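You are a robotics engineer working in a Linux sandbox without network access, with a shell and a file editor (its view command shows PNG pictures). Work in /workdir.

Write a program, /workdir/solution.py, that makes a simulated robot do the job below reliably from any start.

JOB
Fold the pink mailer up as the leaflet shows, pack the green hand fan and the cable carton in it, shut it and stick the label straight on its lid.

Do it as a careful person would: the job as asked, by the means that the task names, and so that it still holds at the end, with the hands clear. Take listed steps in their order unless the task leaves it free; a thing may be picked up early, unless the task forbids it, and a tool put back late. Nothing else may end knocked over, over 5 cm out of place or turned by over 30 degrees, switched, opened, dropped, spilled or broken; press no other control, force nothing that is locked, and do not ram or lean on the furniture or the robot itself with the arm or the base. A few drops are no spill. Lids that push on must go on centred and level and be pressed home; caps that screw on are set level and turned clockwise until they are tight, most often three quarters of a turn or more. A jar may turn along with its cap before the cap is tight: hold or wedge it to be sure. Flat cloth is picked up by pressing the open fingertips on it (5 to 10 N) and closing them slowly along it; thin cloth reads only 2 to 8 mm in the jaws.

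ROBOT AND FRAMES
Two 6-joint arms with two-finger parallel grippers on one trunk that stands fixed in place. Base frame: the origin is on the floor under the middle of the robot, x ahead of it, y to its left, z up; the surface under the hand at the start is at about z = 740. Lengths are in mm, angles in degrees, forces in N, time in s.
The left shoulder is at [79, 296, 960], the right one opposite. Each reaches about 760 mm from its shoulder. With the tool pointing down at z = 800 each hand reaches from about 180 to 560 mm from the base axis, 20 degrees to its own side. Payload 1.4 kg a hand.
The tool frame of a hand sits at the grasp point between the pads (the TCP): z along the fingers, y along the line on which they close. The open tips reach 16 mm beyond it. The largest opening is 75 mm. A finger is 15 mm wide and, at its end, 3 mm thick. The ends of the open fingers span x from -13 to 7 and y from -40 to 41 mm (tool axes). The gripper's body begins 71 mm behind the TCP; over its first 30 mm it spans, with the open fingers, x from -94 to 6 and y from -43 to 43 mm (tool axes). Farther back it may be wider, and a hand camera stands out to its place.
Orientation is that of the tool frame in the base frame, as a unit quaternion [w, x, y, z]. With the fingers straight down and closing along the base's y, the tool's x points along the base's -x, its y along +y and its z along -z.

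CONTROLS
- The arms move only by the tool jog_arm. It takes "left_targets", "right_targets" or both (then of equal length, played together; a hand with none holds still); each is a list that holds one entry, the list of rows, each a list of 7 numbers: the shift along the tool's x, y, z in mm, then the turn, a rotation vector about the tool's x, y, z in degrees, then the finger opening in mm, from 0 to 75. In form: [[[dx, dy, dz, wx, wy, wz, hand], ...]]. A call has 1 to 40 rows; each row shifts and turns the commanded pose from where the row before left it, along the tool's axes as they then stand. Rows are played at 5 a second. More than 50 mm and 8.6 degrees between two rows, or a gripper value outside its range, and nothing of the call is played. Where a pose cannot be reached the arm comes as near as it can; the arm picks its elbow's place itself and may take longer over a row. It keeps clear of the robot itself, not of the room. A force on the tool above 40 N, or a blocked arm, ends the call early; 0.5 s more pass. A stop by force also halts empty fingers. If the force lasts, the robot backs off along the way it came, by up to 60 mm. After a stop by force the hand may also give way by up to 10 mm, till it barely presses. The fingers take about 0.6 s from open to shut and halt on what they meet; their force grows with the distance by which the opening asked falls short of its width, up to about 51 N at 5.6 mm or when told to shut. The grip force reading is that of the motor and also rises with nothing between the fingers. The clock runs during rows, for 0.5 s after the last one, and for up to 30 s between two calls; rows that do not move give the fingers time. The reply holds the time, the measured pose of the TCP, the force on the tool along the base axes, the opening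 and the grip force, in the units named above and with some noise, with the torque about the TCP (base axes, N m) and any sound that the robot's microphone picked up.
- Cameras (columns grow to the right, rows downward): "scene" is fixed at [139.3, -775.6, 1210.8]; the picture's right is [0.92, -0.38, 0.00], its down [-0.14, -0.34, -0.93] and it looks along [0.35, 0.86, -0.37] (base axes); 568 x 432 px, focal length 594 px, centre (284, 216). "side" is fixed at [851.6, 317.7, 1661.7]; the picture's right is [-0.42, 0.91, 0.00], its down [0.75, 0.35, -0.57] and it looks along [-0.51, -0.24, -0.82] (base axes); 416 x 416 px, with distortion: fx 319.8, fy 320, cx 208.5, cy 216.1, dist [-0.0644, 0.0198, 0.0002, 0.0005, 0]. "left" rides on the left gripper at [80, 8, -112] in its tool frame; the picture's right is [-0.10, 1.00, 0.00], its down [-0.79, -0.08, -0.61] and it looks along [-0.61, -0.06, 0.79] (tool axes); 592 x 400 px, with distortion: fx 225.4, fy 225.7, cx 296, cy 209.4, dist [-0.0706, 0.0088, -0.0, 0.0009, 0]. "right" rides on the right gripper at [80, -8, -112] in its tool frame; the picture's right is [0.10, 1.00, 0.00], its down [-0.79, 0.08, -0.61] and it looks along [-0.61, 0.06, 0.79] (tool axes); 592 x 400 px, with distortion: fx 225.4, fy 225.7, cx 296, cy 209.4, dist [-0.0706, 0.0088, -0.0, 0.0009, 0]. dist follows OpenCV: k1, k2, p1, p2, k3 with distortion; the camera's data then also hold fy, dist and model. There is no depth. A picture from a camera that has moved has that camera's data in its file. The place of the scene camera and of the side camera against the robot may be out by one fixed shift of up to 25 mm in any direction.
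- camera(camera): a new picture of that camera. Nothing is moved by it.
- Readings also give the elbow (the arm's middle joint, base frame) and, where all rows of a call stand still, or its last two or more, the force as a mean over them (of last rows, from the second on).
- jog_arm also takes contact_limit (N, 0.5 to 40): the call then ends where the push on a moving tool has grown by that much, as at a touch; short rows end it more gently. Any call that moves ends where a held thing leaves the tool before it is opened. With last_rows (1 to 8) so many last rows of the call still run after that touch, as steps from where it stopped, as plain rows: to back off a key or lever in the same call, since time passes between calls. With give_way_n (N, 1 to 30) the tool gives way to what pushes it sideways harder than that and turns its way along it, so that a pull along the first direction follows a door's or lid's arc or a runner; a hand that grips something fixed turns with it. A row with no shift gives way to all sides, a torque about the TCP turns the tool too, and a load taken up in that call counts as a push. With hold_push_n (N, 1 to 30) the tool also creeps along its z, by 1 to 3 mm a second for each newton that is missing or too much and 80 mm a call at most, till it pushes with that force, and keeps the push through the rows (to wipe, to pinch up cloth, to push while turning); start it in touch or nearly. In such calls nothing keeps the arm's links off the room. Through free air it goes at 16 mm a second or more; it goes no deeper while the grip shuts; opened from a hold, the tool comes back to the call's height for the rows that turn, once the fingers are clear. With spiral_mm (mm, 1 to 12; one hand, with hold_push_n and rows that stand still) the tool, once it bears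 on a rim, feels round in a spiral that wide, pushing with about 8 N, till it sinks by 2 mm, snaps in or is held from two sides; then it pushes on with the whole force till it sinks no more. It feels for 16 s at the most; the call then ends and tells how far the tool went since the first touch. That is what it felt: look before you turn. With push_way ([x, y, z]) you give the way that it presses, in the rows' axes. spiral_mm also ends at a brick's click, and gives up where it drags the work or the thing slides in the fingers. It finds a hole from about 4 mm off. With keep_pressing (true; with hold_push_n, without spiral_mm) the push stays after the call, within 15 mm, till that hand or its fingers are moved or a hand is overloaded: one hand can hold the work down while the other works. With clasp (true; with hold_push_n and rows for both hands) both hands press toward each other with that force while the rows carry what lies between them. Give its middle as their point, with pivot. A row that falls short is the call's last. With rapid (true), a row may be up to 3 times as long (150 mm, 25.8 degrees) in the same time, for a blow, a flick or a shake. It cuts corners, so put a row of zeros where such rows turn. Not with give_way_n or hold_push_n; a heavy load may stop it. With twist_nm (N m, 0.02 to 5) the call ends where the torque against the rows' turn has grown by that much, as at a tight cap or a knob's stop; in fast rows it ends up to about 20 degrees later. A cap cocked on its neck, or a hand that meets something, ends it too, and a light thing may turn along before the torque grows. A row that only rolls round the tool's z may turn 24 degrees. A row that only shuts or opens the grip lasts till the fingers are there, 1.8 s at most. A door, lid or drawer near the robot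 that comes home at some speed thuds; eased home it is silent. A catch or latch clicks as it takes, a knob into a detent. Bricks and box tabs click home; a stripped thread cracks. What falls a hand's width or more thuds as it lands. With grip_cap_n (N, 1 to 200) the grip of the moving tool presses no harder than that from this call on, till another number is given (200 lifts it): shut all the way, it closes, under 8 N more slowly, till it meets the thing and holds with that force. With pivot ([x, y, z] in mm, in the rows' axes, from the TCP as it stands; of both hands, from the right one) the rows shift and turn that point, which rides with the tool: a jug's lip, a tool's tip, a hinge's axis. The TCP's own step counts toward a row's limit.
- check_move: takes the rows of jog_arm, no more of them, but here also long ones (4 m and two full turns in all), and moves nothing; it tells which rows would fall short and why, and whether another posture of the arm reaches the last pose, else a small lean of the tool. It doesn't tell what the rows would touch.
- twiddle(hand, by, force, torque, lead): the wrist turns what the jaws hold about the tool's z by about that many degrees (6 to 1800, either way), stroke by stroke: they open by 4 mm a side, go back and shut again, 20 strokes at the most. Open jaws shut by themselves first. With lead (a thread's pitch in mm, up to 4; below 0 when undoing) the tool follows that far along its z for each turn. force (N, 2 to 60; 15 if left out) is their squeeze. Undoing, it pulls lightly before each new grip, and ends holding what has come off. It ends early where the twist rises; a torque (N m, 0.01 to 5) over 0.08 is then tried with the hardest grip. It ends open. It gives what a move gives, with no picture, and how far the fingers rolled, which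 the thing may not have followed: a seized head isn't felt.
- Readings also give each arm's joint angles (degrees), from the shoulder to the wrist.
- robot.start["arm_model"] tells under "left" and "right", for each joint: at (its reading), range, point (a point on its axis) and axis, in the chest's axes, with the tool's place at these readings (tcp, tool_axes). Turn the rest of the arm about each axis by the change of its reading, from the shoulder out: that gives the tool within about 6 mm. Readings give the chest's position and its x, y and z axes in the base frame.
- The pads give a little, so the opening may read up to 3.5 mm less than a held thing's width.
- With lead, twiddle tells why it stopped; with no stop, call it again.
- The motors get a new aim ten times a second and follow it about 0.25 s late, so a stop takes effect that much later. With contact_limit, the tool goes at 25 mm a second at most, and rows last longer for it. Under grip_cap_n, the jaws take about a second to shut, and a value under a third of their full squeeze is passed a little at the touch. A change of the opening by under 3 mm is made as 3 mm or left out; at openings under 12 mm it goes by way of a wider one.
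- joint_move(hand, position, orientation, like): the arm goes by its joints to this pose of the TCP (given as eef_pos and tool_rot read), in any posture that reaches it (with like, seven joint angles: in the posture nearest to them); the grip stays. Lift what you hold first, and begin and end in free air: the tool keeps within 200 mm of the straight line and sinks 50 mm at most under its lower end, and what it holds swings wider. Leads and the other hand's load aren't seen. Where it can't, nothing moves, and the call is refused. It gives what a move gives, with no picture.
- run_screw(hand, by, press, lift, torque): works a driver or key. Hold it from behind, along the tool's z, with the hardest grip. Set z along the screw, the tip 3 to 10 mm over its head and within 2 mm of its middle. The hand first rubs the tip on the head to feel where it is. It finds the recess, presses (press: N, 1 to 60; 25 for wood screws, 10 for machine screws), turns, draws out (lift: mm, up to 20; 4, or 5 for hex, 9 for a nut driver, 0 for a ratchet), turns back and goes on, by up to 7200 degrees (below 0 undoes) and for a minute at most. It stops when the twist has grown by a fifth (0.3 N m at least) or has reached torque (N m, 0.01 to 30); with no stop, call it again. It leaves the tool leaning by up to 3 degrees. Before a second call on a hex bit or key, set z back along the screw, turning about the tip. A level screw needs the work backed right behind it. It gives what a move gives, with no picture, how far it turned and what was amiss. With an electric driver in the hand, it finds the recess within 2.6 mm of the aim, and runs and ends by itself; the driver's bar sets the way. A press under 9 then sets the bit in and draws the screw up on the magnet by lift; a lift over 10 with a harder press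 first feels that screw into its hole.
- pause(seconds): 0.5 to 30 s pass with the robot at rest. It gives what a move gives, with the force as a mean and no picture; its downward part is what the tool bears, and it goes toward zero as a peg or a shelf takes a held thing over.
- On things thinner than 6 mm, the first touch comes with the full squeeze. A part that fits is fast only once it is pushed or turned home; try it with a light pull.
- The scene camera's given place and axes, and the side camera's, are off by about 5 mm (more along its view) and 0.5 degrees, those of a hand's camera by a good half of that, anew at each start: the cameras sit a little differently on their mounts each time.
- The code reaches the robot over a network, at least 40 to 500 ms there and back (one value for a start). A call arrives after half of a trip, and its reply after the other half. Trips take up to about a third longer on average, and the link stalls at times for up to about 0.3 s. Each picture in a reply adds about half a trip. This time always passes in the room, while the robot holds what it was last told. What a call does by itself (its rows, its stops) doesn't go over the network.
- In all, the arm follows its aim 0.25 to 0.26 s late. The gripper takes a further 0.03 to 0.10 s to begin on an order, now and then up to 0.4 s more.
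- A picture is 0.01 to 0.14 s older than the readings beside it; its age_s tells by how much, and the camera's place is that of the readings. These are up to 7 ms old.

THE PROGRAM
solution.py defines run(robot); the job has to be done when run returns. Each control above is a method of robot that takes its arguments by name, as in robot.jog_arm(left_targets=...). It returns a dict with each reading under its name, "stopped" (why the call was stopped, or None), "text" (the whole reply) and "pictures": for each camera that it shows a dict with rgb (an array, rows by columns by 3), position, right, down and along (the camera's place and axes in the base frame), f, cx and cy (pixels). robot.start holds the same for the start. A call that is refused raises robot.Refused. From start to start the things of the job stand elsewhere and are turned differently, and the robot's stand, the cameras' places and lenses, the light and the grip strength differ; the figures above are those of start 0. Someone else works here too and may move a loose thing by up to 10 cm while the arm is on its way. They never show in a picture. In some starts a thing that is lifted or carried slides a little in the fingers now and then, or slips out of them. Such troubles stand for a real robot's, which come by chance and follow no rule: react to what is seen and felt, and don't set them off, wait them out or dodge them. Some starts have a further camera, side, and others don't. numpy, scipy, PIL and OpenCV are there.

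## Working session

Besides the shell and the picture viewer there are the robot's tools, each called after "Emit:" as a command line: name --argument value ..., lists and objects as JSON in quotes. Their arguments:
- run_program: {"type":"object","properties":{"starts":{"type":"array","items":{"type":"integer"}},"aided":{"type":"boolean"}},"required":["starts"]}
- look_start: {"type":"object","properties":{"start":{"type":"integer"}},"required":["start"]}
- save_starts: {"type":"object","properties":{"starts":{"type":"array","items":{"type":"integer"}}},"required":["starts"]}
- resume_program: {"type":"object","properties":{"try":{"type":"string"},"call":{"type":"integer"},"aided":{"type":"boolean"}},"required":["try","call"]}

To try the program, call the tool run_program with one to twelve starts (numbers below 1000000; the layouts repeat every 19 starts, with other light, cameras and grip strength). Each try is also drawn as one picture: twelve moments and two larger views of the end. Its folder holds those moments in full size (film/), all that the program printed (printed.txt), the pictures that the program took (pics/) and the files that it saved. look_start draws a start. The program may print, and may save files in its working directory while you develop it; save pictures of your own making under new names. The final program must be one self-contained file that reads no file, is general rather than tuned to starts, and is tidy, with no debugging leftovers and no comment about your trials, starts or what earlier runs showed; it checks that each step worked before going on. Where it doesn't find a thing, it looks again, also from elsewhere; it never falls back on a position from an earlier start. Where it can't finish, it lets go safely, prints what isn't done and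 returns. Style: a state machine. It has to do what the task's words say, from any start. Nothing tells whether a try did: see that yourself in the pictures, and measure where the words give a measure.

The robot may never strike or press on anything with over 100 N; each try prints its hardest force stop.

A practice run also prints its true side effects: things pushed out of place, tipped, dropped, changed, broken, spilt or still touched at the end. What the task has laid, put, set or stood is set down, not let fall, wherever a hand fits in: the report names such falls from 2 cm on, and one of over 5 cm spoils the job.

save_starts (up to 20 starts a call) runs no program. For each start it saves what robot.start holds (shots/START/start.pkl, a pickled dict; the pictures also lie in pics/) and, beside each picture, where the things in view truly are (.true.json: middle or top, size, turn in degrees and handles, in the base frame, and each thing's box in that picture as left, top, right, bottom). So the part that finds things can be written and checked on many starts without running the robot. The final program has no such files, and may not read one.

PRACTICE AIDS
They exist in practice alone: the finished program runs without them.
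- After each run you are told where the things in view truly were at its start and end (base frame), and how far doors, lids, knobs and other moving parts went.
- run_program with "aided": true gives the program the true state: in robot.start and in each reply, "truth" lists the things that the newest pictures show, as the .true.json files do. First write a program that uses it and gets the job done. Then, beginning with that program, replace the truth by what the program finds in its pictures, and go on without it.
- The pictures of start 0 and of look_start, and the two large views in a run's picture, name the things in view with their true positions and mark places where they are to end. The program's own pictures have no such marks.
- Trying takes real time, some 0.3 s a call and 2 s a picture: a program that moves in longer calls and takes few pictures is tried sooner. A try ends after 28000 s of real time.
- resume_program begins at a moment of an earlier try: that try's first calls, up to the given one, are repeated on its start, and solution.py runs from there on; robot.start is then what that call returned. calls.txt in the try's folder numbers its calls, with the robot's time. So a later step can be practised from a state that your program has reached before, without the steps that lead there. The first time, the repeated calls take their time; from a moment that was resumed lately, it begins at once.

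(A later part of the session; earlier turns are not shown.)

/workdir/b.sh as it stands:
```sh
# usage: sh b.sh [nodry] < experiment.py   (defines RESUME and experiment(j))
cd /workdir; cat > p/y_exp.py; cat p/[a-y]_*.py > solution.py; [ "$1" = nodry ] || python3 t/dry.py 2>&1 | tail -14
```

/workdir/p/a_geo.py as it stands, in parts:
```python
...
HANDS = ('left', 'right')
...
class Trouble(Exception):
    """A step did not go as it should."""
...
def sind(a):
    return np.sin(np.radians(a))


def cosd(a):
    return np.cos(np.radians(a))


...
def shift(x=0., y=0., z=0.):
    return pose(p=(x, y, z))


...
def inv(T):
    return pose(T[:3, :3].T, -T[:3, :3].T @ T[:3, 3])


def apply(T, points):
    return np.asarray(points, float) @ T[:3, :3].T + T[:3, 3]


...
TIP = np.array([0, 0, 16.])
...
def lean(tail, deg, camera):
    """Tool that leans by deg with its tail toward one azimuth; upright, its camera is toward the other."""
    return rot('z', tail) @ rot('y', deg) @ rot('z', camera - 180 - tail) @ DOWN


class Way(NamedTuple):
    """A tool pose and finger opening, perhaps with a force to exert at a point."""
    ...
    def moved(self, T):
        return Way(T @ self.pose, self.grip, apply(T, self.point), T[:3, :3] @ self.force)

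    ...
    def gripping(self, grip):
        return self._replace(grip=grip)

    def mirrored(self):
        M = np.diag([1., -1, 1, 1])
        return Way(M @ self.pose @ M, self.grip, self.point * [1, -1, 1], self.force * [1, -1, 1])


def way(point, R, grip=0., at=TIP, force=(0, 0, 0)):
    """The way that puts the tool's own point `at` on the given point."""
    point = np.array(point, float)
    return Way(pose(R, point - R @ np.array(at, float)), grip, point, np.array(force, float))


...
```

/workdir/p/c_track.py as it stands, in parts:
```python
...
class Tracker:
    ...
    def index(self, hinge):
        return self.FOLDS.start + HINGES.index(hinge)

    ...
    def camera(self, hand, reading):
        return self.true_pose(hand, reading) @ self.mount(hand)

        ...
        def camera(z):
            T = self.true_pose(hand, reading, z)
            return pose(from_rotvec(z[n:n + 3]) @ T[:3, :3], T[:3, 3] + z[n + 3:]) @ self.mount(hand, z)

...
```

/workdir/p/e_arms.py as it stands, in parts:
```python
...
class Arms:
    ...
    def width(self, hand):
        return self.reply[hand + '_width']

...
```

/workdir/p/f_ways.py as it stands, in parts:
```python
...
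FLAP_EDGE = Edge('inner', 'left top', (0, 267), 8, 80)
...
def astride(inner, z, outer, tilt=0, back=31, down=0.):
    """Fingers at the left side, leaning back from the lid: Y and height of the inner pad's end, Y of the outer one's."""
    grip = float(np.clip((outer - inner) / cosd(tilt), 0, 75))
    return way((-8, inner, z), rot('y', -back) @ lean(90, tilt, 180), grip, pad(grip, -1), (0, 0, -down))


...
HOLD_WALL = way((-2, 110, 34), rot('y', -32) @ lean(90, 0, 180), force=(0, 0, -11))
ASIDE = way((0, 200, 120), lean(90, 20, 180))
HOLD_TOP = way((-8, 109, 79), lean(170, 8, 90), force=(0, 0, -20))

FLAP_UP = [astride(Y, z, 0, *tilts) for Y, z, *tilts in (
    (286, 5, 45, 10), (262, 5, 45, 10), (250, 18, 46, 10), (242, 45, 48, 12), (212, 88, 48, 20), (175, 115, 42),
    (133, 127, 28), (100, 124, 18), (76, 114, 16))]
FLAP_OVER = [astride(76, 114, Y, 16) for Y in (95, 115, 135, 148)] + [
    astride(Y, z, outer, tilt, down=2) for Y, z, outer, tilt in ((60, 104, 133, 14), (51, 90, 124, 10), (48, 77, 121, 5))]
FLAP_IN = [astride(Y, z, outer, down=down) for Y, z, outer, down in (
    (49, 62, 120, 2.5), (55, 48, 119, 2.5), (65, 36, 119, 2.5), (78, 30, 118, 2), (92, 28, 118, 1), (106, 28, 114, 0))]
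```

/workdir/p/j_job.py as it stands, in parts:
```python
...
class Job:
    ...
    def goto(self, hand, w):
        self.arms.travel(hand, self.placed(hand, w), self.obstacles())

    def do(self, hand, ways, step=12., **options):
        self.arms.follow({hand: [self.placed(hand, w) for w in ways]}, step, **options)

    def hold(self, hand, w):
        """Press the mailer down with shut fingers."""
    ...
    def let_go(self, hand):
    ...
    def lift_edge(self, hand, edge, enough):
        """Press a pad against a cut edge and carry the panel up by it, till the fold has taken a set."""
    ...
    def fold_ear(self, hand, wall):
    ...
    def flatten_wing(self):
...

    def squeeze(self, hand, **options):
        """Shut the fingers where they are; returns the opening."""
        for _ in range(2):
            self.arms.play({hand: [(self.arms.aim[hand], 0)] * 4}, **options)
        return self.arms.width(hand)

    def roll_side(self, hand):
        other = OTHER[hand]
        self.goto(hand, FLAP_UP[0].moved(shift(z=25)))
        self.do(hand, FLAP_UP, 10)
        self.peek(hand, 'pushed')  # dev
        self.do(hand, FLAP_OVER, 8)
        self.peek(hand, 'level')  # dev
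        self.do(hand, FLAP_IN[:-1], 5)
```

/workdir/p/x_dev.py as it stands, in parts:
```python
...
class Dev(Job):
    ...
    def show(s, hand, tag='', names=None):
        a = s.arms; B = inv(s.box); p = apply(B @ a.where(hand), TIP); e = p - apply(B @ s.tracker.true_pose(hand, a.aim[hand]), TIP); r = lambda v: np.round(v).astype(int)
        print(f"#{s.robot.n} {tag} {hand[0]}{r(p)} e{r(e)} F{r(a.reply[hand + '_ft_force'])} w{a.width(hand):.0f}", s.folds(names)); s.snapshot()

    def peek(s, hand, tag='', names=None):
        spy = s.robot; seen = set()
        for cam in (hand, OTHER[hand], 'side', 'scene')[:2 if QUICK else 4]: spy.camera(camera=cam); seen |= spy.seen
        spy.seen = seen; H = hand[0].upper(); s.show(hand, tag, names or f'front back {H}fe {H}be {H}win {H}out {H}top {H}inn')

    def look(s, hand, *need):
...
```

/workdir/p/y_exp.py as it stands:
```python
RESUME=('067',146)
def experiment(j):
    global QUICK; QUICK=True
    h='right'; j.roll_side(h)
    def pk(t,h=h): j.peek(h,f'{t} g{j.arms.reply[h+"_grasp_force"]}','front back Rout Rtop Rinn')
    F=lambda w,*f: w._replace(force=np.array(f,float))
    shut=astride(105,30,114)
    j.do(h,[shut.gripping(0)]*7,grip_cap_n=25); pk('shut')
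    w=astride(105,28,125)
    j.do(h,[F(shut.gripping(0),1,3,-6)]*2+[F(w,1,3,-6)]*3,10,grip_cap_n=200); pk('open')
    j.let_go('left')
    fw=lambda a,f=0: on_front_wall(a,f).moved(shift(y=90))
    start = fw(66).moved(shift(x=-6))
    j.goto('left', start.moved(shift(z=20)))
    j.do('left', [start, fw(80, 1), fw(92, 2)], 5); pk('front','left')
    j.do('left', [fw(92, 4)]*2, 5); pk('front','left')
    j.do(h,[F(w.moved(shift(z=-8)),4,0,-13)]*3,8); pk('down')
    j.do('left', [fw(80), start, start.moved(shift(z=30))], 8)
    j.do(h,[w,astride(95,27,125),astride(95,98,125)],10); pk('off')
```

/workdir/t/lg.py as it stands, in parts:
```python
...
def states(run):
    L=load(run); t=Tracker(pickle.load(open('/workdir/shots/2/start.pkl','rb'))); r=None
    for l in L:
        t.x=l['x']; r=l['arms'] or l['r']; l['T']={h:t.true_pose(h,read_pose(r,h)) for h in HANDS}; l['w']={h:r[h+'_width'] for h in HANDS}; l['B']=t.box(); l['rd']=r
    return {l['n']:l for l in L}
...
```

```bash
cd /workdir; ls runs | tail -9; cat > t/o9.py <<'E'
from lg import *
for run,n0 in (('068',156),('069',156),('070',150),('072',154),('059',225)):
    try: S=states(run)
    except Exception as e: print(run,e); continue
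    h='left' if run=='059' else 'right'; last=None
    for n,l in S.items():
        if n<n0 or n>262: continue
        o,t,i=[l['ang'][f'{h} {k}'] for k in ('outer','top','inner')]
        key=(o,t,i,l['ang']['front'],l['ang']['back'])
        if key==last: continue
        last=key
        Y=113.3+75*cosd(o)+7*cosd(o+t)+74.7*cosd(o+t+i); Z=1.5+75*sind(o)+7*sind(o+t)+74.7*sind(o+t+i)
        print(run,n,*key,'Y%.2f Z%.2f'%(Y,Z),'w',l['w'][h],apply(inv(l['B'])@l['T'][h],TIP).round(),l['tbox'][2],l['tbox'][4])
E
cd t; python3 o9.py
```

```text
065_start2
066_start2
067_start2
068_start2
069_start2
070_start2
071_start2
072_start2
073_start2
068 156 90.0 69.2 110.8 83.8 87.2 Y106.76 Z4.29 w 8.6 [ -10. -110.   28.] 742.0 0
068 159 53.3 42.6 63.9 83.8 87.2 Y87.30 Z94.39 w 29.6 [ -13. -110.   97.] 742.0 0
068 160 53.1 42.6 64.0 83.8 87.2 Y87.58 Z94.36 w 29.6 [ -13. -110.   97.] 741.0 0
068 161 52.9 42.6 64.1 83.8 87.2 Y87.85 Z94.32 w 29.6 [ -13. -110.   97.] 741.0 0
068 162 50.9 42.6 63.7 83.8 87.2 Y91.31 Z95.64 w 0.0 [ -11. -109.  105.] 741.0 0
068 165 52.7 41.1 75.1 83.7 87.2 Y84.98 Z82.53 w 0.0 [ -13. -103.   77.] 741.0 0
068 166 52.9 41.1 75.1 83.8 87.2 Y84.70 Z82.43 w 0.0 [ -13. -103.   77.] 741.0 0
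068 167 53.3 41.1 75.1 83.8 87.2 Y84.14 Z82.23 w 0.0 [ -13. -103.   77.] 741.0 0
068 168 50.9 41.8 63.7 83.8 87.2 Y91.82 Z96.60 w 0.0 [ -14. -105.  104.] 741.0 0
068 169 50.9 41.8 63.7 84.0 87.2 Y91.82 Z96.60 w 40.0 [  -6. -108.   96.] 741.0 0
068 170 56.0 37.4 79.8 84.6 84.6 Y80.65 Z79.51 w 0.0 [ 30. -69.  74.] 741.0 0
068 171 56.7 35.6 81.6 84.7 84.7 Y79.92 Z79.12 w 0.0 [ 30. -68.  74.] 741.0 0
068 172 56.8 35.6 81.6 84.8 84.8 Y79.78 Z79.06 w 0.0 [ 30. -68.  74.] 741.0 0
068 173 58.0 35.5 81.6 85.0 85.0 Y78.19 Z78.47 w 0.0 [ -2. -82.  74.] 741.0 0
068 174 58.1 35.5 81.6 85.0 85.0 Y78.06 Z78.41 w 0.0 [ -2. -82.  74.] 741.0 0
068 176 58.5 35.4 81.6 85.1 85.0 Y77.54 Z78.29 w 0.0 [ -2. -81.  74.] 741.0 0
068 178 58.8 35.4 81.6 85.3 85.0 Y77.14 Z78.10 w 0.0 [ -1. -81.  73.] 741.0 0
068 180 59.1 35.4 81.6 85.4 85.3 Y76.74 Z77.91 w 0.0 [ -0. -80.  73.] 741.0 0
068 181 59.3 35.3 81.6 85.5 85.3 Y76.49 Z77.92 w 0.0 [ -0. -80.  73.] 741.0 0
068 183 59.6 35.3 81.6 85.5 85.3 Y76.09 Z77.72 w 0.0 [ -0. -81.  73.] 741.0 0
068 185 59.9 35.2 81.6 85.7 85.6 Y75.71 Z77.66 w 0.0 [ -0. -81.  73.] 741.0 0
068 186 60.0 35.2 81.6 85.7 85.6 Y75.58 Z77.59 w 0.0 [ -0. -80.  73.] 741.0 0
068 190 60.1 35.1 81.6 85.8 85.6 Y75.47 Z77.66 w 0.0 [ -1. -81.  73.] 741.0 0
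068 191 60.1 35.1 81.6 85.8 85.7 Y75.47 Z77.66 w 0.0 [ -1. -81.  73.] 741.0 0
068 192 60.3 35.0 81.8 85.9 85.8 Y75.21 Z77.40 w 0.0 [ -1. -80.  73.] 741.0 0
068 193 60.4 35.0 81.8 85.9 85.9 Y75.08 Z77.33 w 0.0 [ -1. -80.  73.] 741.0 0
068 194 60.6 34.8 81.9 86.0 85.9 Y74.84 Z77.33 w 0.0 [ -1. -80.  73.] 741.0 0
068 195 61.0 34.5 82.2 86.1 86.1 Y74.35 Z77.06 w 0.0 [ -1. -80.  72.] 741.0 0
068 196 61.2 34.4 82.2 86.2 86.2 Y74.10 Z77.06 w 0.0 [ -1. -80.  72.] 741.0 0
068 198 61.3 34.4 82.2 86.2 86.2 Y73.97 Z76.99 w 0.0 [ -1. -79.  72.] 741.0 0
068 199 61.8 33.8 82.7 86.2 86.2 Y73.39 Z76.78 w 0.0 [ -0. -79.  73.] 741.0 0
068 200 61.9 33.8 82.7 86.2 86.2 Y73.26 Z76.71 w 0.0 [ -0. -79.  73.] 741.0 0
068 202 62.1 33.7 82.8 86.2 86.2 Y73.01 Z76.57 w 0.0 [ -1. -79.  73.] 741.0 0
068 205 62.3 33.6 82.8 86.5 86.2 Y72.76 Z76.56 w 0.0 [ -1. -79.  72.] 741.0 0
068 206 62.4 33.5 82.9 86.5 86.2 Y72.64 Z76.49 w 0.0 [ -1. -79.  72.] 741.0 0
068 207 62.5 33.5 82.9 86.5 86.2 Y72.51 Z76.42 w 0.0 [ -1. -79.  72.] 741.0 0
068 210 62.6 33.4 82.9 86.5 86.2 Y72.40 Z76.48 w 0.0 [ -1. -78.  72.] 741.0 0
068 211 62.6 42.1 63.7 86.5 86.2 Y72.86 Z89.88 w 36.0 [ -4. -79. 133.] 741.0 0
068 212 50.8 42.1 63.7 86.5 86.2 Y91.79 Z96.28 w 0.0 [  -1. -199.  120.] 741.0 0
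068 216 50.0 42.1 63.6 85.9 86.2 Y93.17 Z96.69 w 0.0 [  -5. -194.  120.] 741.0 0
068 217 49.8 42.1 63.6 86.0 86.2 Y93.50 Z96.76 w 0.0 [  -5. -194.  120.] 741.0 0
068 218 49.5 42.1 63.6 86.0 86.2 Y94.00 Z96.86 w 0.0 [  -5. -194.  120.] 741.0 0
068 219 48.9 42.1 63.6 86.0 86.2 Y95.00 Z97.06 w 0.0 [  -5. -194.  120.] 741.0 0
069 156 89.2 84.9 82.3 83.9 87.2 Y89.82 Z4.61 w 20.8 [ -10. -105.   28.] 742.0 0
069 157 89.2 84.9 82.4 83.9 87.2 Y89.95 Z4.58 w 20.8 [ -10. -105.   28.] 742.0 0
069 159 89.2 84.7 82.7 83.9 84.2 Y90.08 Z4.57 w 21.1 [ -11. -104.   23.] 741.0 0
069 161 89.2 84.6 82.8 83.9 84.2 Y90.08 Z4.58 w 21.1 [ -11. -104.   23.] 741.0 0
069 162 89.2 84.4 83.1 83.9 84.2 Y90.21 Z4.58 w 21.1 [ -11. -104.   23.] 741.0 0
069 163 89.2 84.2 83.4 83.9 84.2 Y90.34 Z4.57 w 21.0 [ -11. -104.   23.] 741.0 0
069 165 89.2 84.1 83.5 83.9 84.2 Y90.34 Z4.58 w 21.0 [ -11. -104.   23.] 741.0 0
069 166 89.2 83.9 83.8 83.9 84.2 Y90.47 Z4.58 w 21.1 [ -13. -104.   21.] 741.0 0
070 150 90.3 30.8 16.5 85.7 87.2 Y54.13 Z132.86 w 0.0 [ -9. -81. 112.] 742.0 0
070 151 90.3 66.4 29.9 85.7 87.2 Y32.27 Z70.68 w 74.9 [ -8. -89.  74.] 741.0 0
070 152 90.3 67.2 29.8 82.5 87.2 Y32.35 Z69.69 w 74.9 [ -8. -89.  74.] 742.0 0
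070 153 90.3 67.3 29.8 82.6 87.2 Y32.36 Z69.55 w 74.9 [ -8. -89.  74.] 742.0 0
070 154 89.5 77.2 93.2 83.9 87.2 Y94.04 Z4.57 w 17.8 [ -11. -105.   29.] 742.0 0
070 155 90.0 69.5 110.5 83.9 87.2 Y106.74 Z4.25 w 8.6 [ -10. -110.   29.] 742.0 0
070 162 90.0 69.7 110.3 83.9 87.2 Y106.73 Z4.23 w 8.6 [ -13. -109.   26.] 741.0 0
070 165 90.0 69.8 110.3 83.9 87.2 Y106.86 Z4.22 w 8.6 [ -13. -109.   26.] 741.0 0
070 168 89.9 69.2 109.7 83.9 87.2 Y105.33 Z4.31 w 29.8 [ -11. -110.   96.] 742.0 0
072 154 90.1 82.4 79.9 83.7 84.2 Y83.64 Z6.21 w 26.1 [ -10. -102.   28.] 741.0 0
072 155 90.0 69.1 110.9 83.8 84.2 Y106.76 Z4.30 w 8.6 [ -10. -110.   30.] 742.0 0
072 158 89.9 69.4 109.1 83.8 84.2 Y104.80 Z4.30 w 20.0 [ -14. -116.   24.] 741.0 0
072 161 89.9 69.4 109.2 83.8 84.2 Y104.93 Z4.30 w 20.2 [ -16. -118.   23.] 741.0 0
072 162 89.9 69.4 109.3 83.8 84.2 Y105.06 Z4.30 w 20.2 [ -16. -118.   23.] 741.0 0
072 164 89.9 69.7 110.3 83.8 84.2 Y106.74 Z4.24 w 20.5 [ -17. -120.   22.] 741.0 0
072 165 89.9 69.8 110.2 83.8 84.2 Y106.74 Z4.23 w 20.5 [ -17. -120.   22.] 741.0 0
072 166 89.9 69.9 110.2 83.8 84.2 Y106.86 Z4.22 w 20.5 [ -17. -120.   22.] 741.0 0
072 167 89.9 70.0 109.2 83.8 84.2 Y105.68 Z4.21 w 19.5 [ -11. -112.   26.] 742.0 0
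072 168 90.2 68.8 111.2 83.8 84.2 Y106.76 Z4.31 w 8.6 [ -10. -109.   30.] 742.0 0
072 171 89.9 70.1 109.9 83.8 84.2 Y106.72 Z4.19 w 20.2 [ -12. -119.   27.] 741.0 0
072 173 89.9 70.2 109.9 83.8 84.2 Y106.85 Z4.18 w 20.2 [ -12. -119.   27.] 741.0 0
072 174 89.9 70.4 109.7 83.8 84.2 Y106.84 Z4.16 w 20.5 [ -14. -121.   25.] 741.0 0
072 175 89.9 70.4 109.6 83.8 84.2 Y106.71 Z4.16 w 20.5 [ -14. -121.   25.] 741.0 0
072 177 89.9 70.8 109.3 83.8 84.2 Y106.82 Z4.11 w 20.8 [ -17. -130.   24.] 741.0 0
072 179 89.9 70.8 109.2 83.8 84.2 Y106.69 Z4.11 w 20.8 [ -17. -130.   24.] 741.0 0
072 180 89.9 70.7 108.4 83.8 84.2 Y105.52 Z4.14 w 19.5 [  -9. -117.   29.] 742.0 0
072 181 90.3 68.2 111.8 83.8 84.2 Y106.79 Z4.37 w 8.6 [ -10. -118.   29.] 742.0 0
072 184 89.9 70.0 110.0 83.8 84.2 Y106.73 Z4.21 w 20.3 [ -22. -128.   17.] 741.0 0
072 185 89.9 70.1 110.0 83.8 84.2 Y106.85 Z4.19 w 20.3 [ -22. -128.   17.] 741.0 0
072 186 89.9 70.2 109.9 83.8 84.2 Y106.85 Z4.18 w 20.3 [ -22. -128.   17.] 741.0 0
072 187 89.9 70.4 109.6 83.8 84.2 Y106.71 Z4.16 w 20.3 [ -22. -128.   17.] 741.0 0
059 253 89.8 75.8 103.5 84.8 88.9 Y105.61 Z3.55 w 39.7 [-20. 110.  92.] 741.0 0
059 254 89.8 75.9 103.4 84.8 89.0 Y105.61 Z3.54 w 39.7 [-20. 110.  92.] 741.0 0
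059 260 89.7 81.5 97.9 85.8 89.0 Y105.60 Z2.88 w 0.0 [ -7. 109.  79.] 741.0 0
059 261 89.7 81.5 97.9 87.3 89.0 Y105.60 Z2.88 w 0.0 [ -7. 109.  79.] 741.0 0
059 262 89.7 81.5 97.9 87.5 89.0 Y105.60 Z2.88 w 0.0 [ -7. 109.  79.] 741.0 0
```

```bash
cd /workdir; cat >> p/x_dev.py <<'E'


def tab(j, h):
    o, t, i = [j.robot.ang[f'{h} {k}'] for k in ('outer', 'top', 'inner')]
    return 'Y%.2f Z%.2f w%.1f g%.1f' % (113.3 + 75 * cosd(o) + 7 * cosd(o + t) + 74.7 * cosd(o + t + i), 1.5 + 75 * sind(o) + 7 * sind(o + t) + 74.7 * sind(o + t + i), j.arms.width(h), j.arms.reply[h + '_grasp_force'])
E
sh b.sh <<'E'
RESUME=('067',146)
def experiment(j):
    global QUICK; QUICK=True
    h='right'; j.roll_side(h)
    def pk(t,h=h): j.robot.camera(camera=h); j.show(h,f'{t} '+tab(j,h),'front back Rtop')
    F=lambda w,*f: w._replace(force=np.array(f,float))
    shut=astride(105,30,115)
    for g in (9.7,10.3,9.2,10.9):
        j.do(h,[shut.gripping(0)]*7,grip_cap_n=25); pk('shut')
        w=shut.gripping(g)
        j.do(h,[w]*6,grip_cap_n=200); pk(f'ask {g}')
        j.do(h,[F(w.moved(shift(z=-8)),3,0,-10)]*3,8); pk('down')
        j.do(h,[w.moved(shift(z=-6))],10)
        if j.arms.clicks: break
    j.do(h,[astride(95,27,125)]*2+[astride(95,98,125)],10); pk('off')
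E
```

```text
dry done, t=54
```

Emit:
resume_program --try "runs/067_start2" --call 146 --aided true

```text
start 2: the program ran to its end; ended at 403 s after 38 calls; force stops 0; side effects: mb left side is still touched; picture: runs/074_start2/film.png
truly, at the start (base frame, mm): pink mailer middle [318.0, -10.0, 741.0], turned -92.0 degrees; green hand fan middle [248.0, 391.0, 761.0], turned -166.0 degrees; pink mailer inside top [322.0, -10.0, 743.0], turned -92.0 degrees; cable carton middle [532.0, 304.0, 749.0], turned -173.0 degrees; label middle [503.0, -377.0, 815.0], turned -97.0 degrees; pink mailer left inner wall middle [325.0, 222.0, 741.0], turned to 0.0 degrees (shut 90.0, open 0.0); pink mailer left wall top middle [324.0, 182.0, 741.0], turned to 0.0 degrees (shut 90.0, open 0.0); pink mailer left outer wall middle [322.0, 141.0, 741.0], turned to 0.0 degrees (shut 90.0, open 0.0); pink mailer left back ear middle [420.0, 125.0, 741.0], turned to 0.0 degrees (shut 90.0, open 0.0); pink mailer right front ear middle [216.0, -144.0, 741.0], turned to -0.0 degrees (shut 90.0, open 0.0); pink mailer right outer wall middle [313.0, -160.0, 741.0], turned to -0.0 degrees (shut 90.0, open 0.0); pink mailer left front ear middle [224.0, 131.0, 741.0], turned to -0.0 degrees (shut 90.0, open 0.0); pink mailer front wall middle [219.0, -7.0, 741.0], turned to 0.0 degrees (shut 90.0, open 0.0); pink mailer right wall top middle [312.0, -201.0, 741.0], turned to 0.0 degrees (shut 90.0, open 0.0); pink mailer right back ear middle [412.0, -150.0, 741.0], turned to 0.0 degrees (shut 90.0, open 0.0); pink mailer right inner wall middle [311.0, -242.0, 741.0], turned to 0.0 degrees (shut 90.0, open 0.0)
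truly, at the end (base frame, mm): pink mailer middle [375.0, 16.0, 742.0], turned -91.0 degrees; green hand fan middle [248.0, 391.0, 761.0], turned -166.0 degrees; pink mailer inside top [379.0, 16.0, 743.0], turned -91.0 degrees; cable carton middle [532.0, 304.0, 749.0], turned -173.0 degrees; label middle [503.0, -377.0, 815.0], turned -97.0 degrees; pink mailer left outer wall middle [377.0, 167.0, 741.0], turned to -0.1 degrees (shut 90.0, open 0.0); pink mailer left wall top middle [377.0, 208.0, 741.0], turned to 0.6 degrees (shut 90.0, open 0.0); pink mailer right wall top middle [373.0, -94.0, 818.0], turned to 73.0 degrees (shut 90.0, open 0.0); pink mailer left front ear middle [308.0, 155.0, 777.0], turned to -7.2 degrees (shut 90.0, open 0.0); pink mailer left inner wall middle [378.0, 248.0, 742.0], turned to 0.0 degrees (shut 90.0, open 0.0); pink mailer right inner wall middle [373.0, -90.0, 782.0], turned to 106.2 degrees (shut 90.0, open 0.0); pink mailer right front ear middle [335.0, -93.0, 781.0], turned to 89.6 degrees (shut 90.0, open 0.0); pink mailer right outer wall middle [373.0, -97.0, 779.0], turned to 89.8 degrees (shut 90.0, open 0.0); pink mailer right back ear middle [411.0, -94.0, 780.0], turned to 89.6 degrees (shut 90.0, open 0.0); pink mailer right lid wing middle [447.0, -115.0, 876.0], turned to 0.1 degrees (shut 90.0, open 0.0); pink mailer left back ear middle [450.0, 152.0, 777.0], turned to -16.4 degrees (shut 90.0, open 0.0)
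truly, parts that move: pink mailer left inner wall turns from 90 (shut) to 0 (open) degrees: 0 at the start, 0 to 0 on the way, 0 at the end; pink mailer left wall top turns from 90 (shut) to 0 (open) degrees: 0 at the start, 0 to 0.6 on the way, 0.6 at the end; pink mailer left outer wall turns from 90 (shut) to 0 (open) degrees: 0 at the start, -0.1 to 2.1 on the way, -0.1 at the end; pink mailer left back ear turns from 90 (shut) to 0 (open) degrees: 0 at the start, -16.5 to 0 on the way, -16.4 at the end; pink mailer right front ear turns from 90 (shut) to 0 (open) degrees: -0 at the start, -0 to 90 on the way, 89.6 at the end; pink mailer right outer wall turns from 90 (shut) to 0 (open) degrees: -0 at the start, -0 to 90.3 on the way, 89.8 at the end; pink mailer left front ear turns from 90 (shut) to 0 (open) degrees: -0 at the start, -7.3 to -0 on the way, -7.2 at the end; pink mailer front wall turns from 90 (shut) to 0 (open) degrees: 0 at the start, 0 to 85.7 on the way, 83.7 at the end
#150 pushed r[ -9 -81 112] e[-1 -5 -2] F[-2 -4  0] w0 front=86? back=87? Rfe=90 Rbe=90 Rwin=0 Rout=90 Rtop=31 Rinn=16 box[375, 16, 742, -1, 0]
#153 level r[ -8 -89  73] e[6 3 7] F[ 0 -3  3] w75 front=83 back=87? Rfe=90 Rbe=90 Rwin=0 Rout=90 Rtop=67 Rinn=30 box[375, 16, 742, -1, 0]
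#156 shut Y106.74 Z4.57 w8.5 g35.5 r[ -11 -110   30] e[-3  0  0] F[0 0 0] w8 front=84 back=84? Rtop=67 box[375, 16, 742, -1, 0]
#158 ask 9.7 Y106.38 Z4.32 w9.4 g1.2 r[ -10 -110   30] e[-2  0  0] F[ 0  0 -1] w9 front=84 back=84? Rtop=69 box[375, 16, 742, -1, 0]
#160 down Y106.84 Z3.75 w9.4 g1.4 r[ -16 -111   12] e[ 9 19  9] F[0 1 3] w9 front=84 back=84 Rtop=74 box[375, 16, 742, -1, 0]
#163 shut Y106.85 Z3.78 w9.0 g29.0 r[ -14 -110   22] e[-6  0 -8] F[ 0  1 -3] w9 front=84 back=84 Rtop=74 box[375, 16, 746, -1, 2]
#165 ask 10.3 Y105.95 Z3.84 w9.9 g1.1 r[ -12 -110   26] e[-4  0 -4] F[-1  0  0] w10 front=84 back=84? Rtop=73 box[375, 16, 742, -1, 0]
#167 down Y106.72 Z3.78 w9.9 g1.2 r[ -17 -111   13] e[ 8 19 10] F[0 3 2] w10 front=84 back=84 Rtop=74 box[375, 16, 741, -1, 0]
#170 shut Y106.74 Z3.87 w9.0 g26.2 r[ -16 -109   24] e[-8  1 -6] F[ 1  2 -4] w9 front=84 back=84 Rtop=73 box[375, 16, 746, -1, 2]
#172 ask 9.2 Y106.73 Z3.84 w9.0 g23.2 r[ -14 -110   27] e[-6  0 -3] F[ 1  0 -1] w9 front=84 back=84? Rtop=73 box[375, 16, 742, -1, 0]
#174 down Y106.85 Z3.78 w10.1 g1.4 r[ -18 -112   12] e[ 7 19  8] F[0 2 1] w10 front=84 back=84 Rtop=74 box[375, 16, 742, -1, 0]
#177 shut Y106.88 Z3.88 w9.0 g30.8 r[ -16 -110   21] e[-8  0 -9] F[ 2  2 -3] w9 front=84 back=84 Rtop=73 box[375, 16, 745, -1, 2]
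#179 ask 10.9 Y105.60 Z3.96 w10.9 g0.0 r[ -14 -110   25] e[-6  0 -5] F[ 0  1 -2] w11 front=84 back=84? Rtop=72 box[375, 16, 742, -1, 0]
#181 down Y106.73 Z3.81 w11.0 g1.3 r[ -19 -112   10] e[ 6 18  7] F[0 2 1] w11 front=84 back=84 Rtop=74 box[375, 16, 742, -1, 0]
#184 off Y105.57 Z3.88 w29.9 g0.2 r[ -11 -108   96] e[-3  2 -2] F[ 2 -1  0] w30 front=84? back=84? Rtop=73 box[375, 16, 742, -1, 0]
== end @184 t=403 front=84? back=84? Lfe=-7 Lbe=-16 Lwin=22? Rfe=90 Rbe=90 Rout=90 Rtop=73 Rinn=106 box[375, 16, 742, -1, 0]
```

```bash
cd /workdir; sh b.sh <<'E'
RESUME=('067',146)
def experiment(j):
    global QUICK; QUICK=True
    h='right'; j.roll_side(h)
    def pk(t,h=h): j.robot.camera(camera=h); j.show(h,f'{t} '+tab(j,h),'front back Rtop')
    F=lambda w,*f: w._replace(force=np.array(f,float))
    shut=astride(105,30,115)
    j.do(h,[shut.gripping(0)]*7,grip_cap_n=25); pk('shut')
    w=shut.gripping(j.arms.width(h)+1.3)
    j.do(h,[w]*5+[F(w.moved(shift(z=-8)),3,0,-10)]*3,8,grip_cap_n=200); pk('down')
    j.do(h,[astride(95,16,125)._replace(force=np.array([2,0,-5.]))]*2+[astride(95,98,125)],10); pk('off')
    j.goto(h,Way(shift(z=20)@HOLD_TOP.pose)); j.look(h)
    j.do(h,[Way(HOLD_TOP.pose)],8)
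    for f in (8,16,24):
        j.do(h,[F(HOLD_TOP,0,0,-f)]*3,10); pk(f'press {f}')
    j.do(h,[Way(HOLD_TOP.pose),Way(shift(z=30)@HOLD_TOP.pose)],15); j.peek(h,'off')
E
```

```text
dry done, t=42
```

Emit:
resume_program --try "runs/067_start2" --call 146 --aided true

```text
start 2: the program ran to its end; ended at 388 s after 26 calls; force stops 0; side effects: mb left side is still touched; picture: runs/075_start2/film.png
truly, at the start (base frame, mm): pink mailer middle [318.0, -10.0, 741.0], turned -92.0 degrees; green hand fan middle [248.0, 391.0, 761.0], turned -166.0 degrees; pink mailer inside top [322.0, -10.0, 743.0], turned -92.0 degrees; cable carton middle [532.0, 304.0, 749.0], turned -173.0 degrees; label middle [503.0, -377.0, 815.0], turned -97.0 degrees; pink mailer left inner wall middle [325.0, 222.0, 741.0], turned to 0.0 degrees (shut 90.0, open 0.0); pink mailer left wall top middle [324.0, 182.0, 741.0], turned to 0.0 degrees (shut 90.0, open 0.0); pink mailer left outer wall middle [322.0, 141.0, 741.0], turned to 0.0 degrees (shut 90.0, open 0.0); pink mailer left back ear middle [420.0, 125.0, 741.0], turned to 0.0 degrees (shut 90.0, open 0.0); pink mailer right front ear middle [216.0, -144.0, 741.0], turned to -0.0 degrees (shut 90.0, open 0.0); pink mailer right outer wall middle [313.0, -160.0, 741.0], turned to -0.0 degrees (shut 90.0, open 0.0); pink mailer left front ear middle [224.0, 131.0, 741.0], turned to -0.0 degrees (shut 90.0, open 0.0); pink mailer front wall middle [219.0, -7.0, 741.0], turned to 0.0 degrees (shut 90.0, open 0.0); pink mailer right wall top middle [312.0, -201.0, 741.0], turned to 0.0 degrees (shut 90.0, open 0.0); pink mailer right back ear middle [412.0, -150.0, 741.0], turned to 0.0 degrees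 (shut 90.0, open 0.0); pink mailer right inner wall middle [311.0, -242.0, 741.0], turned to 0.0 degrees (shut 90.0, open 0.0)
truly, at the end (base frame, mm): pink mailer middle [375.0, 16.0, 742.0], turned -91.0 degrees; green hand fan middle [248.0, 391.0, 761.0], turned -166.0 degrees; cable carton middle [532.0, 304.0, 749.0], turned -173.0 degrees; label middle [503.0, -377.0, 815.0], turned -97.0 degrees; pink mailer left outer wall middle [377.0, 167.0, 741.0], turned to -0.0 degrees (shut 90.0, open 0.0); pink mailer left wall top middle [377.0, 208.0, 741.0], turned to 0.6 degrees (shut 90.0, open 0.0); pink mailer right wall top middle [373.0, -94.0, 817.0], turned to 87.3 degrees (shut 90.0, open 0.0); pink mailer left front ear middle [310.0, 155.0, 777.0], turned to -7.2 degrees (shut 90.0, open 0.0); pink mailer left inner wall middle [378.0, 248.0, 742.0], turned to 0.0 degrees (shut 90.0, open 0.0); pink mailer right lid wing middle [439.0, -115.0, 876.0], turned to 0.1 degrees (shut 90.0, open 0.0); pink mailer right inner wall middle [373.0, -90.0, 780.0], turned to 92.2 degrees (shut 90.0, open 0.0); pink mailer right outer wall middle [373.0, -97.0, 779.0], turned to 89.6 degrees (shut 90.0, open 0.0); pink mailer right front ear middle [338.0, -93.0, 779.0], turned to 89.5 degrees (shut 90.0, open 0.0); pink mailer right back ear middle [408.0, -94.0, 779.0], turned to 89.5 degrees (shut 90.0, open 0.0); pink mailer left back ear middle [447.0, 152.0, 777.0], turned to -16.4 degrees (shut 90.0, open 0.0); pink mailer lid middle [441.0, 15.0, 876.0], turned to 0.7 degrees (shut 90.0, open 0.0)
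truly, parts that move: pink mailer left inner wall turns from 90 (shut) to 0 (open) degrees: 0 at the start, 0 to 0 on the way, 0 at the end; pink mailer left wall top turns from 90 (shut) to 0 (open) degrees: 0 at the start, 0 to 0.6 on the way, 0.6 at the end; pink mailer left outer wall turns from 90 (shut) to 0 (open) degrees: 0 at the start, -0.1 to 0 on the way, -0 at the end; pink mailer left back ear turns from 90 (shut) to 0 (open) degrees: 0 at the start, -16.5 to 0 on the way, -16.4 at the end; pink mailer right front ear turns from 90 (shut) to 0 (open) degrees: -0 at the start, -0 to 90 on the way, 89.5 at the end; pink mailer right outer wall turns from 90 (shut) to 0 (open) degrees: -0 at the start, -0 to 90.3 on the way, 89.6 at the end; pink mailer left front ear turns from 90 (shut) to 0 (open) degrees: -0 at the start, -7.3 to -0 on the way, -7.2 at the end; pink mailer front wall turns from 90 (shut) to 0 (open) degrees: 0 at the start, 0 to 87.7 on the way, 87.7 at the end
#150 pushed r[ -9 -81 112] e[-1 -5 -2] F[-1 -3  0] w0 front=86? back=87? Rfe=90 Rbe=90 Rwin=0 Rout=90 Rtop=31 Rinn=16 box[375, 16, 742, -1, 0]
#153 level r[ -8 -89  74] e[6 3 7] F[ 0 -2  2] w75 front=83 back=87? Rfe=90 Rbe=90 Rwin=0 Rout=90 Rtop=67 Rinn=30 box[375, 16, 742, -1, 0]
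#156 shut Y106.87 Z4.24 w8.6 g35.8 r[ -10 -110   30] e[-2  0  0] F[0 1 0] w9 front=84 back=84? Rtop=70 box[375, 16, 742, -1, 0]
#158 down Y106.70 Z3.72 w9.4 g0.4 r[ -13 -111   14] e[12 19 11] F[0 2 2] w9 front=84 back=84 Rtop=74 box[375, 16, 742, -1, 0]
#160 off Y105.66 Z3.75 w30.4 g0.0 r[ -12 -110   95] e[-4  0 -3] F[1 0 0] w30 front=84? back=84? Rtop=74 box[375, 16, 742, -1, 0]
  NOTE 164 ['heard: click, click']
#165 press 8 Y105.49 Z3.00 w0.0 g35.8 r[ -12 -106   77] e[13 10 16] F[-1  0  8] w0 front=87 back=84? Rtop=80 box[375, 16, 741, -1, 0]
#167 press 16 Y105.49 Z3.00 w0.0 g35.7 r[ -14 -106   76] e[30 19 31] F[ 2  2 14] w0 front=88 back=84? Rtop=80 box[375, 16, 741, -1, 0]
#169 press 24 Y105.53 Z2.25 w0.0 g35.6 r[ -17 -106   73] e[46 28 42] F[ 2  2 19] w0 front=88 back=84? Rtop=87 box[375, 16, 741, -1, 0]
#172 off r[ -11 -107  106] e[-3  2 -3] F[ 0 -1 -2] w0 front=88? back=84? Rfe=90 Rbe=90 Rwin=0 Rout=90 Rtop=87 Rinn=92 box[375, 16, 742, -1, 0]
== end @172 t=387 front=88? back=84? Lfe=-7 Lbe=-16 Lwin=22? Rfe=90 Rbe=90 Rout=90 Rtop=87 Rinn=92 box[375, 16, 742, -1, 0]
```

```bash
cd /workdir
python3 - <<'E'
s=open('p/j_job.py').read()
a=s.index("    def squeeze(self")
s=s[:a]+'''    def roll_side(self, hand):
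        self.goto(hand, FLAP_UP[0].moved(shift(z=25)))
        self.do(hand, FLAP_UP, 10)
        self.peek(hand, 'pushed')  # dev
        self.do(hand, FLAP_OVER, 8)
        self.peek(hand, 'level')  # dev
        self.do(hand, FLAP_IN, 5)
        self.do(hand, [AT_FOOT.gripping(0)] * 7, grip_cap_n=25)
        self.peek(hand, 'shut')  # dev
        if self.arms.width(hand) > 14:
            raise Trouble('the side wall is jammed')
        slack = AT_FOOT.gripping(self.arms.width(hand) + 1.3)
        self.do(hand, [slack] * 5 + [slack.moved(shift(z=-8)).pushing(3, 0, -10)] * 3, 8, grip_cap_n=200)
        self.do(hand, [astride(95, 16, 125, down=5)] * 2 + [astride(95, 98, 125)], 10)
        self.peek(hand, 'off')  # dev
        self.goto(hand, ON_TOP.moved(shift(z=20)))
        self.look(hand)
        self.do(hand, [ON_TOP] + [ON_TOP.pushing(0, 0, -f) for f in (8, 8, 26, 26, 26, 0)] + [ON_TOP.moved(shift(z=30))], 10)
        self.peek(hand, 'pressed')  # dev
'''
open('p/j_job.py','w').write(s)
s=open('p/f_ways.py').read()
s=s.replace("HOLD_TOP = way((-8, 109, 79), lean(170, 8, 90), force=(0, 0, -20))","ON_TOP = way((-4, 110, 79), lean(170, 8, 90))\nAT_FOOT = astride(105, 30, 115)")
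s=s.replace(", (92, 28, 118, 1), (106, 28, 114, 0))]",", (92, 28, 118, 1))]")
open('p/f_ways.py','w').write(s)
s=open('p/a_geo.py').read()
s=s.replace("    def mirrored(self):","    def pushing(self, *force):\n        return self._replace(force=np.array(force, float))\n\n    def mirrored(self):")
open('p/a_geo.py','w').write(s)
E
sh b.sh <<'E'
RESUME=('067',146)
def experiment(j):
    global QUICK; QUICK=True
    j.roll_side('right')
    j.hold('right',HOLD_WALL); j.let_go('left')
    j.flatten_wing()
    for wall in ('front','back'): j.fold_ear('left',wall)
    j.lift_edge('left',FLAP_EDGE,12)
    j.roll_side('left')
    j.let_go('right')
    for h in HANDS: j.goto(h,ASIDE); j.look(h)
    QUICK=False; j.peek('left','done','front back lid tuck Lwin Rwin Ltop Rtop')
E
```

```text
dry done, t=144
'let_go' table -5 l f+1
```

Emit:
resume_program --try "runs/067_start2" --call 146 --aided true

```text
start 2: the program ran to its end; ended at 476 s after 61 calls; force stops 0; side effects: mb right side is still touched; mb right inner is still touched; mb left side is still touched; mb left inner is still touched; picture: runs/076_start2/film.png
truly, at the start (base frame, mm): pink mailer middle [318.0, -10.0, 741.0], turned -92.0 degrees; green hand fan middle [248.0, 391.0, 761.0], turned -166.0 degrees; pink mailer inside top [322.0, -10.0, 743.0], turned -92.0 degrees; cable carton middle [532.0, 304.0, 749.0], turned -173.0 degrees; label middle [503.0, -377.0, 815.0], turned -97.0 degrees; pink mailer left inner wall middle [325.0, 222.0, 741.0], turned to 0.0 degrees (shut 90.0, open 0.0); pink mailer left wall top middle [324.0, 182.0, 741.0], turned to 0.0 degrees (shut 90.0, open 0.0); pink mailer left outer wall middle [322.0, 141.0, 741.0], turned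 to 0.0 degrees (shut 90.0, open 0.0); pink mailer left back ear middle [420.0, 125.0, 741.0], turned to 0.0 degrees (shut 90.0, open 0.0); pink mailer right front ear middle [216.0, -144.0, 741.0], turned to -0.0 degrees (shut 90.0, open 0.0); pink mailer right outer wall middle [313.0, -160.0, 741.0], turned to -0.0 degrees (shut 90.0, open 0.0); pink mailer left front ear middle [224.0, 131.0, 741.0], turned to -0.0 degrees (shut 90.0, open 0.0); pink mailer front wall middle [219.0, -7.0, 741.0], turned to 0.0 degrees (shut 90.0, open 0.0); pink mailer right wall top middle [312.0, -201.0, 741.0], turned to 0.0 degrees (shut 90.0, open 0.0); pink mailer right back ear middle [412.0, -150.0, 741.0], turned to 0.0 degrees (shut 90.0, open 0.0); pink mailer right inner wall middle [311.0, -242.0, 741.0], turned to 0.0 degrees (shut 90.0, open 0.0)
truly, at the end (base frame, mm): pink mailer middle [375.0, 13.0, 741.0], turned -91.0 degrees; green hand fan middle [248.0, 391.0, 761.0], turned -166.0 degrees; cable carton middle [532.0, 304.0, 749.0], turned -173.0 degrees; label middle [503.0, -377.0, 815.0], turned -97.0 degrees; pink mailer right inner wall middle [374.0, -93.0, 780.0], turned to 95.9 degrees (shut 90.0, open 0.0); pink mailer right outer wall middle [374.0, -100.0, 779.0], turned to 90.2 degrees (shut 90.0, open 0.0); pink mailer left inner wall middle [376.0, 111.0, 781.0], turned to 75.8 degrees (shut 90.0, open 0.0); pink mailer left outer wall middle [376.0, 127.0, 779.0], turned to 89.2 degrees (shut 90.0, open 0.0); pink mailer left front ear middle [341.0, 124.0, 779.0], turned to 89.5 degrees (shut 90.0, open 0.0); pink mailer right front ear middle [338.0, -96.0, 779.0], turned to 89.8 degrees (shut 90.0, open 0.0); pink mailer right wall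 top middle [374.0, -96.0, 817.0], turned to 84.4 degrees (shut 90.0, open 0.0); pink mailer left wall top middle [376.0, 124.0, 817.0], turned to 89.7 degrees (shut 90.0, open 0.0); pink mailer left back ear middle [411.0, 123.0, 779.0], turned to 89.5 degrees (shut 90.0, open 0.0); pink mailer front wall middle [312.0, 14.0, 779.0], turned to 87.1 degrees (shut 90.0, open 0.0); pink mailer right lid wing middle [441.0, -118.0, 876.0], turned to 0.1 degrees (shut 90.0, open 0.0); pink mailer left lid wing middle [445.0, 143.0, 876.0], turned to -3.1 degrees (shut 90.0, open 0.0)
truly, parts that move: pink mailer left inner wall turns from 90 (shut) to 0 (open) degrees: 0 at the start, 0 to 75.8 on the way, 75.8 at the end; pink mailer left wall top turns from 90 (shut) to 0 (open) degrees: 0 at the start, 0 to 99.3 on the way, 89.7 at the end; pink mailer left outer wall turns from 90 (shut) to 0 (open) degrees: 0 at the start, 0 to 90.3 on the way, 89.2 at the end; pink mailer left back ear turns from 90 (shut) to 0 (open) degrees: 0 at the start, -16.5 to 157.1 on the way, 89.5 at the end; pink mailer right front ear turns from 90 (shut) to 0 (open) degrees: -0 at the start, -0 to 90 on the way, 89.8 at the end; pink mailer right outer wall turns from 90 (shut) to 0 (open) degrees: -0 at the start, -0 to 90.3 on the way, 90.2 at the end; pink mailer left front ear turns from 90 (shut) to 0 (open) degrees: -0 at the start, -7.3 to 157.2 on the way, 89.5 at the end; pink mailer front wall turns from 90 (shut) to 0 (open) degrees: 0 at the start, 0 to 88.5 on the way, 87.1 at the end
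#150 pushed r[ -9 -81 112] e[-1 -5 -2] F[-1 -3  0] w0 front=86? back=87? Rfe=90 Rbe=90 Rwin=0 Rout=90 Rtop=31 Rinn=16 box[375, 16, 742, -1, 0]
#153 level r[ -8 -89  74] e[6 3 7] F[ 0 -2  2] w75 front=83 back=87? Rfe=90 Rbe=90 Rwin=0 Rout=90 Rtop=67 Rinn=30 box[375, 16, 742, -1, 0]
#157 shut r[ -10 -110   30] e[-2  0  0] F[0 0 0] w9 front=84 back=84? Rfe=90 Rbe=90 Rwin=0 Rout=90 Rtop=69 Rinn=111 box[375, 16, 742, -1, 0]
#161 off r[ -12 -110   95] e[-4  0 -3] F[-2 -2 -1] w30 front=83? back=84? Rfe=90 Rbe=90 Rwin=0 Rout=90 Rtop=74 Rinn=105 box[375, 16, 742, -1, 0]
  NOTE 164 ['heard: click, click']
#166 pressed r[  -7 -110  106] e[-3  0 -3] F[ 0  0 -1] w0 front=83? back=84? Rfe=90 Rbe=90 Rwin=0 Rout=90 Rtop=84 Rinn=95 box[375, 16, 742, -1, 0]
#168 hold r[  -9 -109   32] e[34 29 28] F[-1  1 10] w9  box[375, 16, 741, -1, 0]
#174 flat l[ 84 150 141] e[-6  1 -4] F[-2  1 -1] w0 back=88 lid=-3 Lwin=-22 box[375, 16, 741, -1, 0]
#176 off l[ 28 146 144] e[ 1  2 -1] F[ 2  0 -2] w0 front=88 back=88 Lfe=-7 Lbe=-16 Lwin=-3 Rfe=90 Rbe=90 Rout=90 Rtop=84 Rinn=96 box[375, 16, 741, -1, 0]
#181 off l[-41 167  56] e[-1  2 -2] F[ 3 -1 -3] w0 front=88 back=88? Lfe=81 Lbe=-16 Lwin=-3? Rfe=90 Rbe=90 Rout=90 Rtop=84 Rinn=96 box[375, 16, 741, -1, 0]
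#188 off l[  7 172  80] e[ 0  0 -3] F[ 1  0 -1] w0 front=88? back=88? Lfe=77 Lbe=81 Lwin=-3 Rfe=90 Rbe=90 Rout=90 Rtop=84 Rinn=96 box[375, 16, 742, -1, 0]
#194 lifted l[  0 214  67] e[ 1 19 -3] F[-4  4  1] w50 front=88 back=88? Lfe=77 Lbe=81 Lwin=-3? Lout=3 Ltop=28 Linn=15 Rfe=90 Rbe=90 Rout=90 Rtop=84 Rinn=96 box[375, 14, 741, -1, 0]
#196 off 14 l[ -2 252  58] e[-2 -1 -4] F[ 0  1 -1] w50 front=88 back=88 Lfe=77? Lbe=81? Lwin=-3? Ltop=9 Rfe=90 Rbe=90 Rout=90 Rtop=84 Rinn=96 box[375, 14, 741, -1, 0]
#200 pushed l[ -6  82 113] e[ 2  6 -1] F[-1  3  1] w0 front=88? back=88? Lfe=90 Lbe=90 Lwin=-3 Lout=90 Ltop=32 Linn=12 box[375, 13, 741, -1, 0]
#203 level l[-7 90 72] e[ 8 -1  5] F[-1  1  2] w75 front=87 back=88? Lfe=90 Lbe=90 Lwin=-3 Lout=90 Ltop=85 Linn=13 box[375, 13, 741, -1, 0]
#207 shut l[ -7 103  30] e[ 1 -7  0] F[0 0 2] w21 front=87 back=88? Lfe=90 Lbe=90 Lwin=-3 Lout=89 Ltop=90 Linn=76 box[375, 13, 741, -1, 0]
TROUBLE 207 the side wall is jammed ['experiment', 'roll_side']
== end @207 t=475 front=87 back=88? Lfe=90 Lbe=90 Lwin=-3 Lout=89 Ltop=90 Linn=76 Rfe=90 Rbe=90? Rout=90 Rtop=84 Rinn=96 box[375, 13, 741, -1, 0]
```

```bash
cd /workdir; python3 - <<'E'
s=open('p/j_job.py').read()
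a=s.index("        self.do(hand, FLAP_IN, 5)")
b=s.index("        self.do(hand, [astride(95, 16")
s=s[:a]+'''        self.seat_tabs(hand)

    def seat_tabs(self, hand):
        self.do(hand, FLAP_IN, 5)
        for _ in range(5):
            self.do(hand, [AT_FOOT.gripping(0)] * 6, grip_cap_n=40)
            self.robot.camera(camera=hand); self.show(hand, 'shut ' + tab(self, hand), 'front back')  # dev
            if self.arms.width(hand) < 12:
                break
            self.do(hand, [AT_FOOT.gripping(self.arms.width(hand) + 5)] * 3)
        else:
            raise Trouble('the side wall is jammed')
        slack = AT_FOOT.gripping(self.arms.width(hand) + 1.3)
        self.do(hand, [slack] * 5 + [slack.pushing(3, 0, -10)] * 3, 8, grip_cap_n=200)
        self.robot.camera(camera=hand); self.show(hand, 'down ' + tab(self, hand), 'front back')  # dev
'''+s[b:]
open('p/j_job.py','w').write(s)
s=open('p/f_ways.py').read()
s=s.replace("AT_FOOT = astride(105, 30, 115)","AT_FOOT = astride(105, 18, 115)").replace("(92, 28, 118, 1))]","(88, 19, 118, 1))]")
open('p/f_ways.py','w').write(s)
E
sh b.sh <<'E'
RESUME=('076',203)
def experiment(j):
    global QUICK; QUICK=True
    j.seat_tabs('left')
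    j.let_go('right')
    for h in HANDS: j.goto(h,ASIDE); j.look(h)
    QUICK=False; j.peek('left','done','front back lid tuck Lwin Rwin Ltop Rtop')
E
```

```text
dry done, t=33
```

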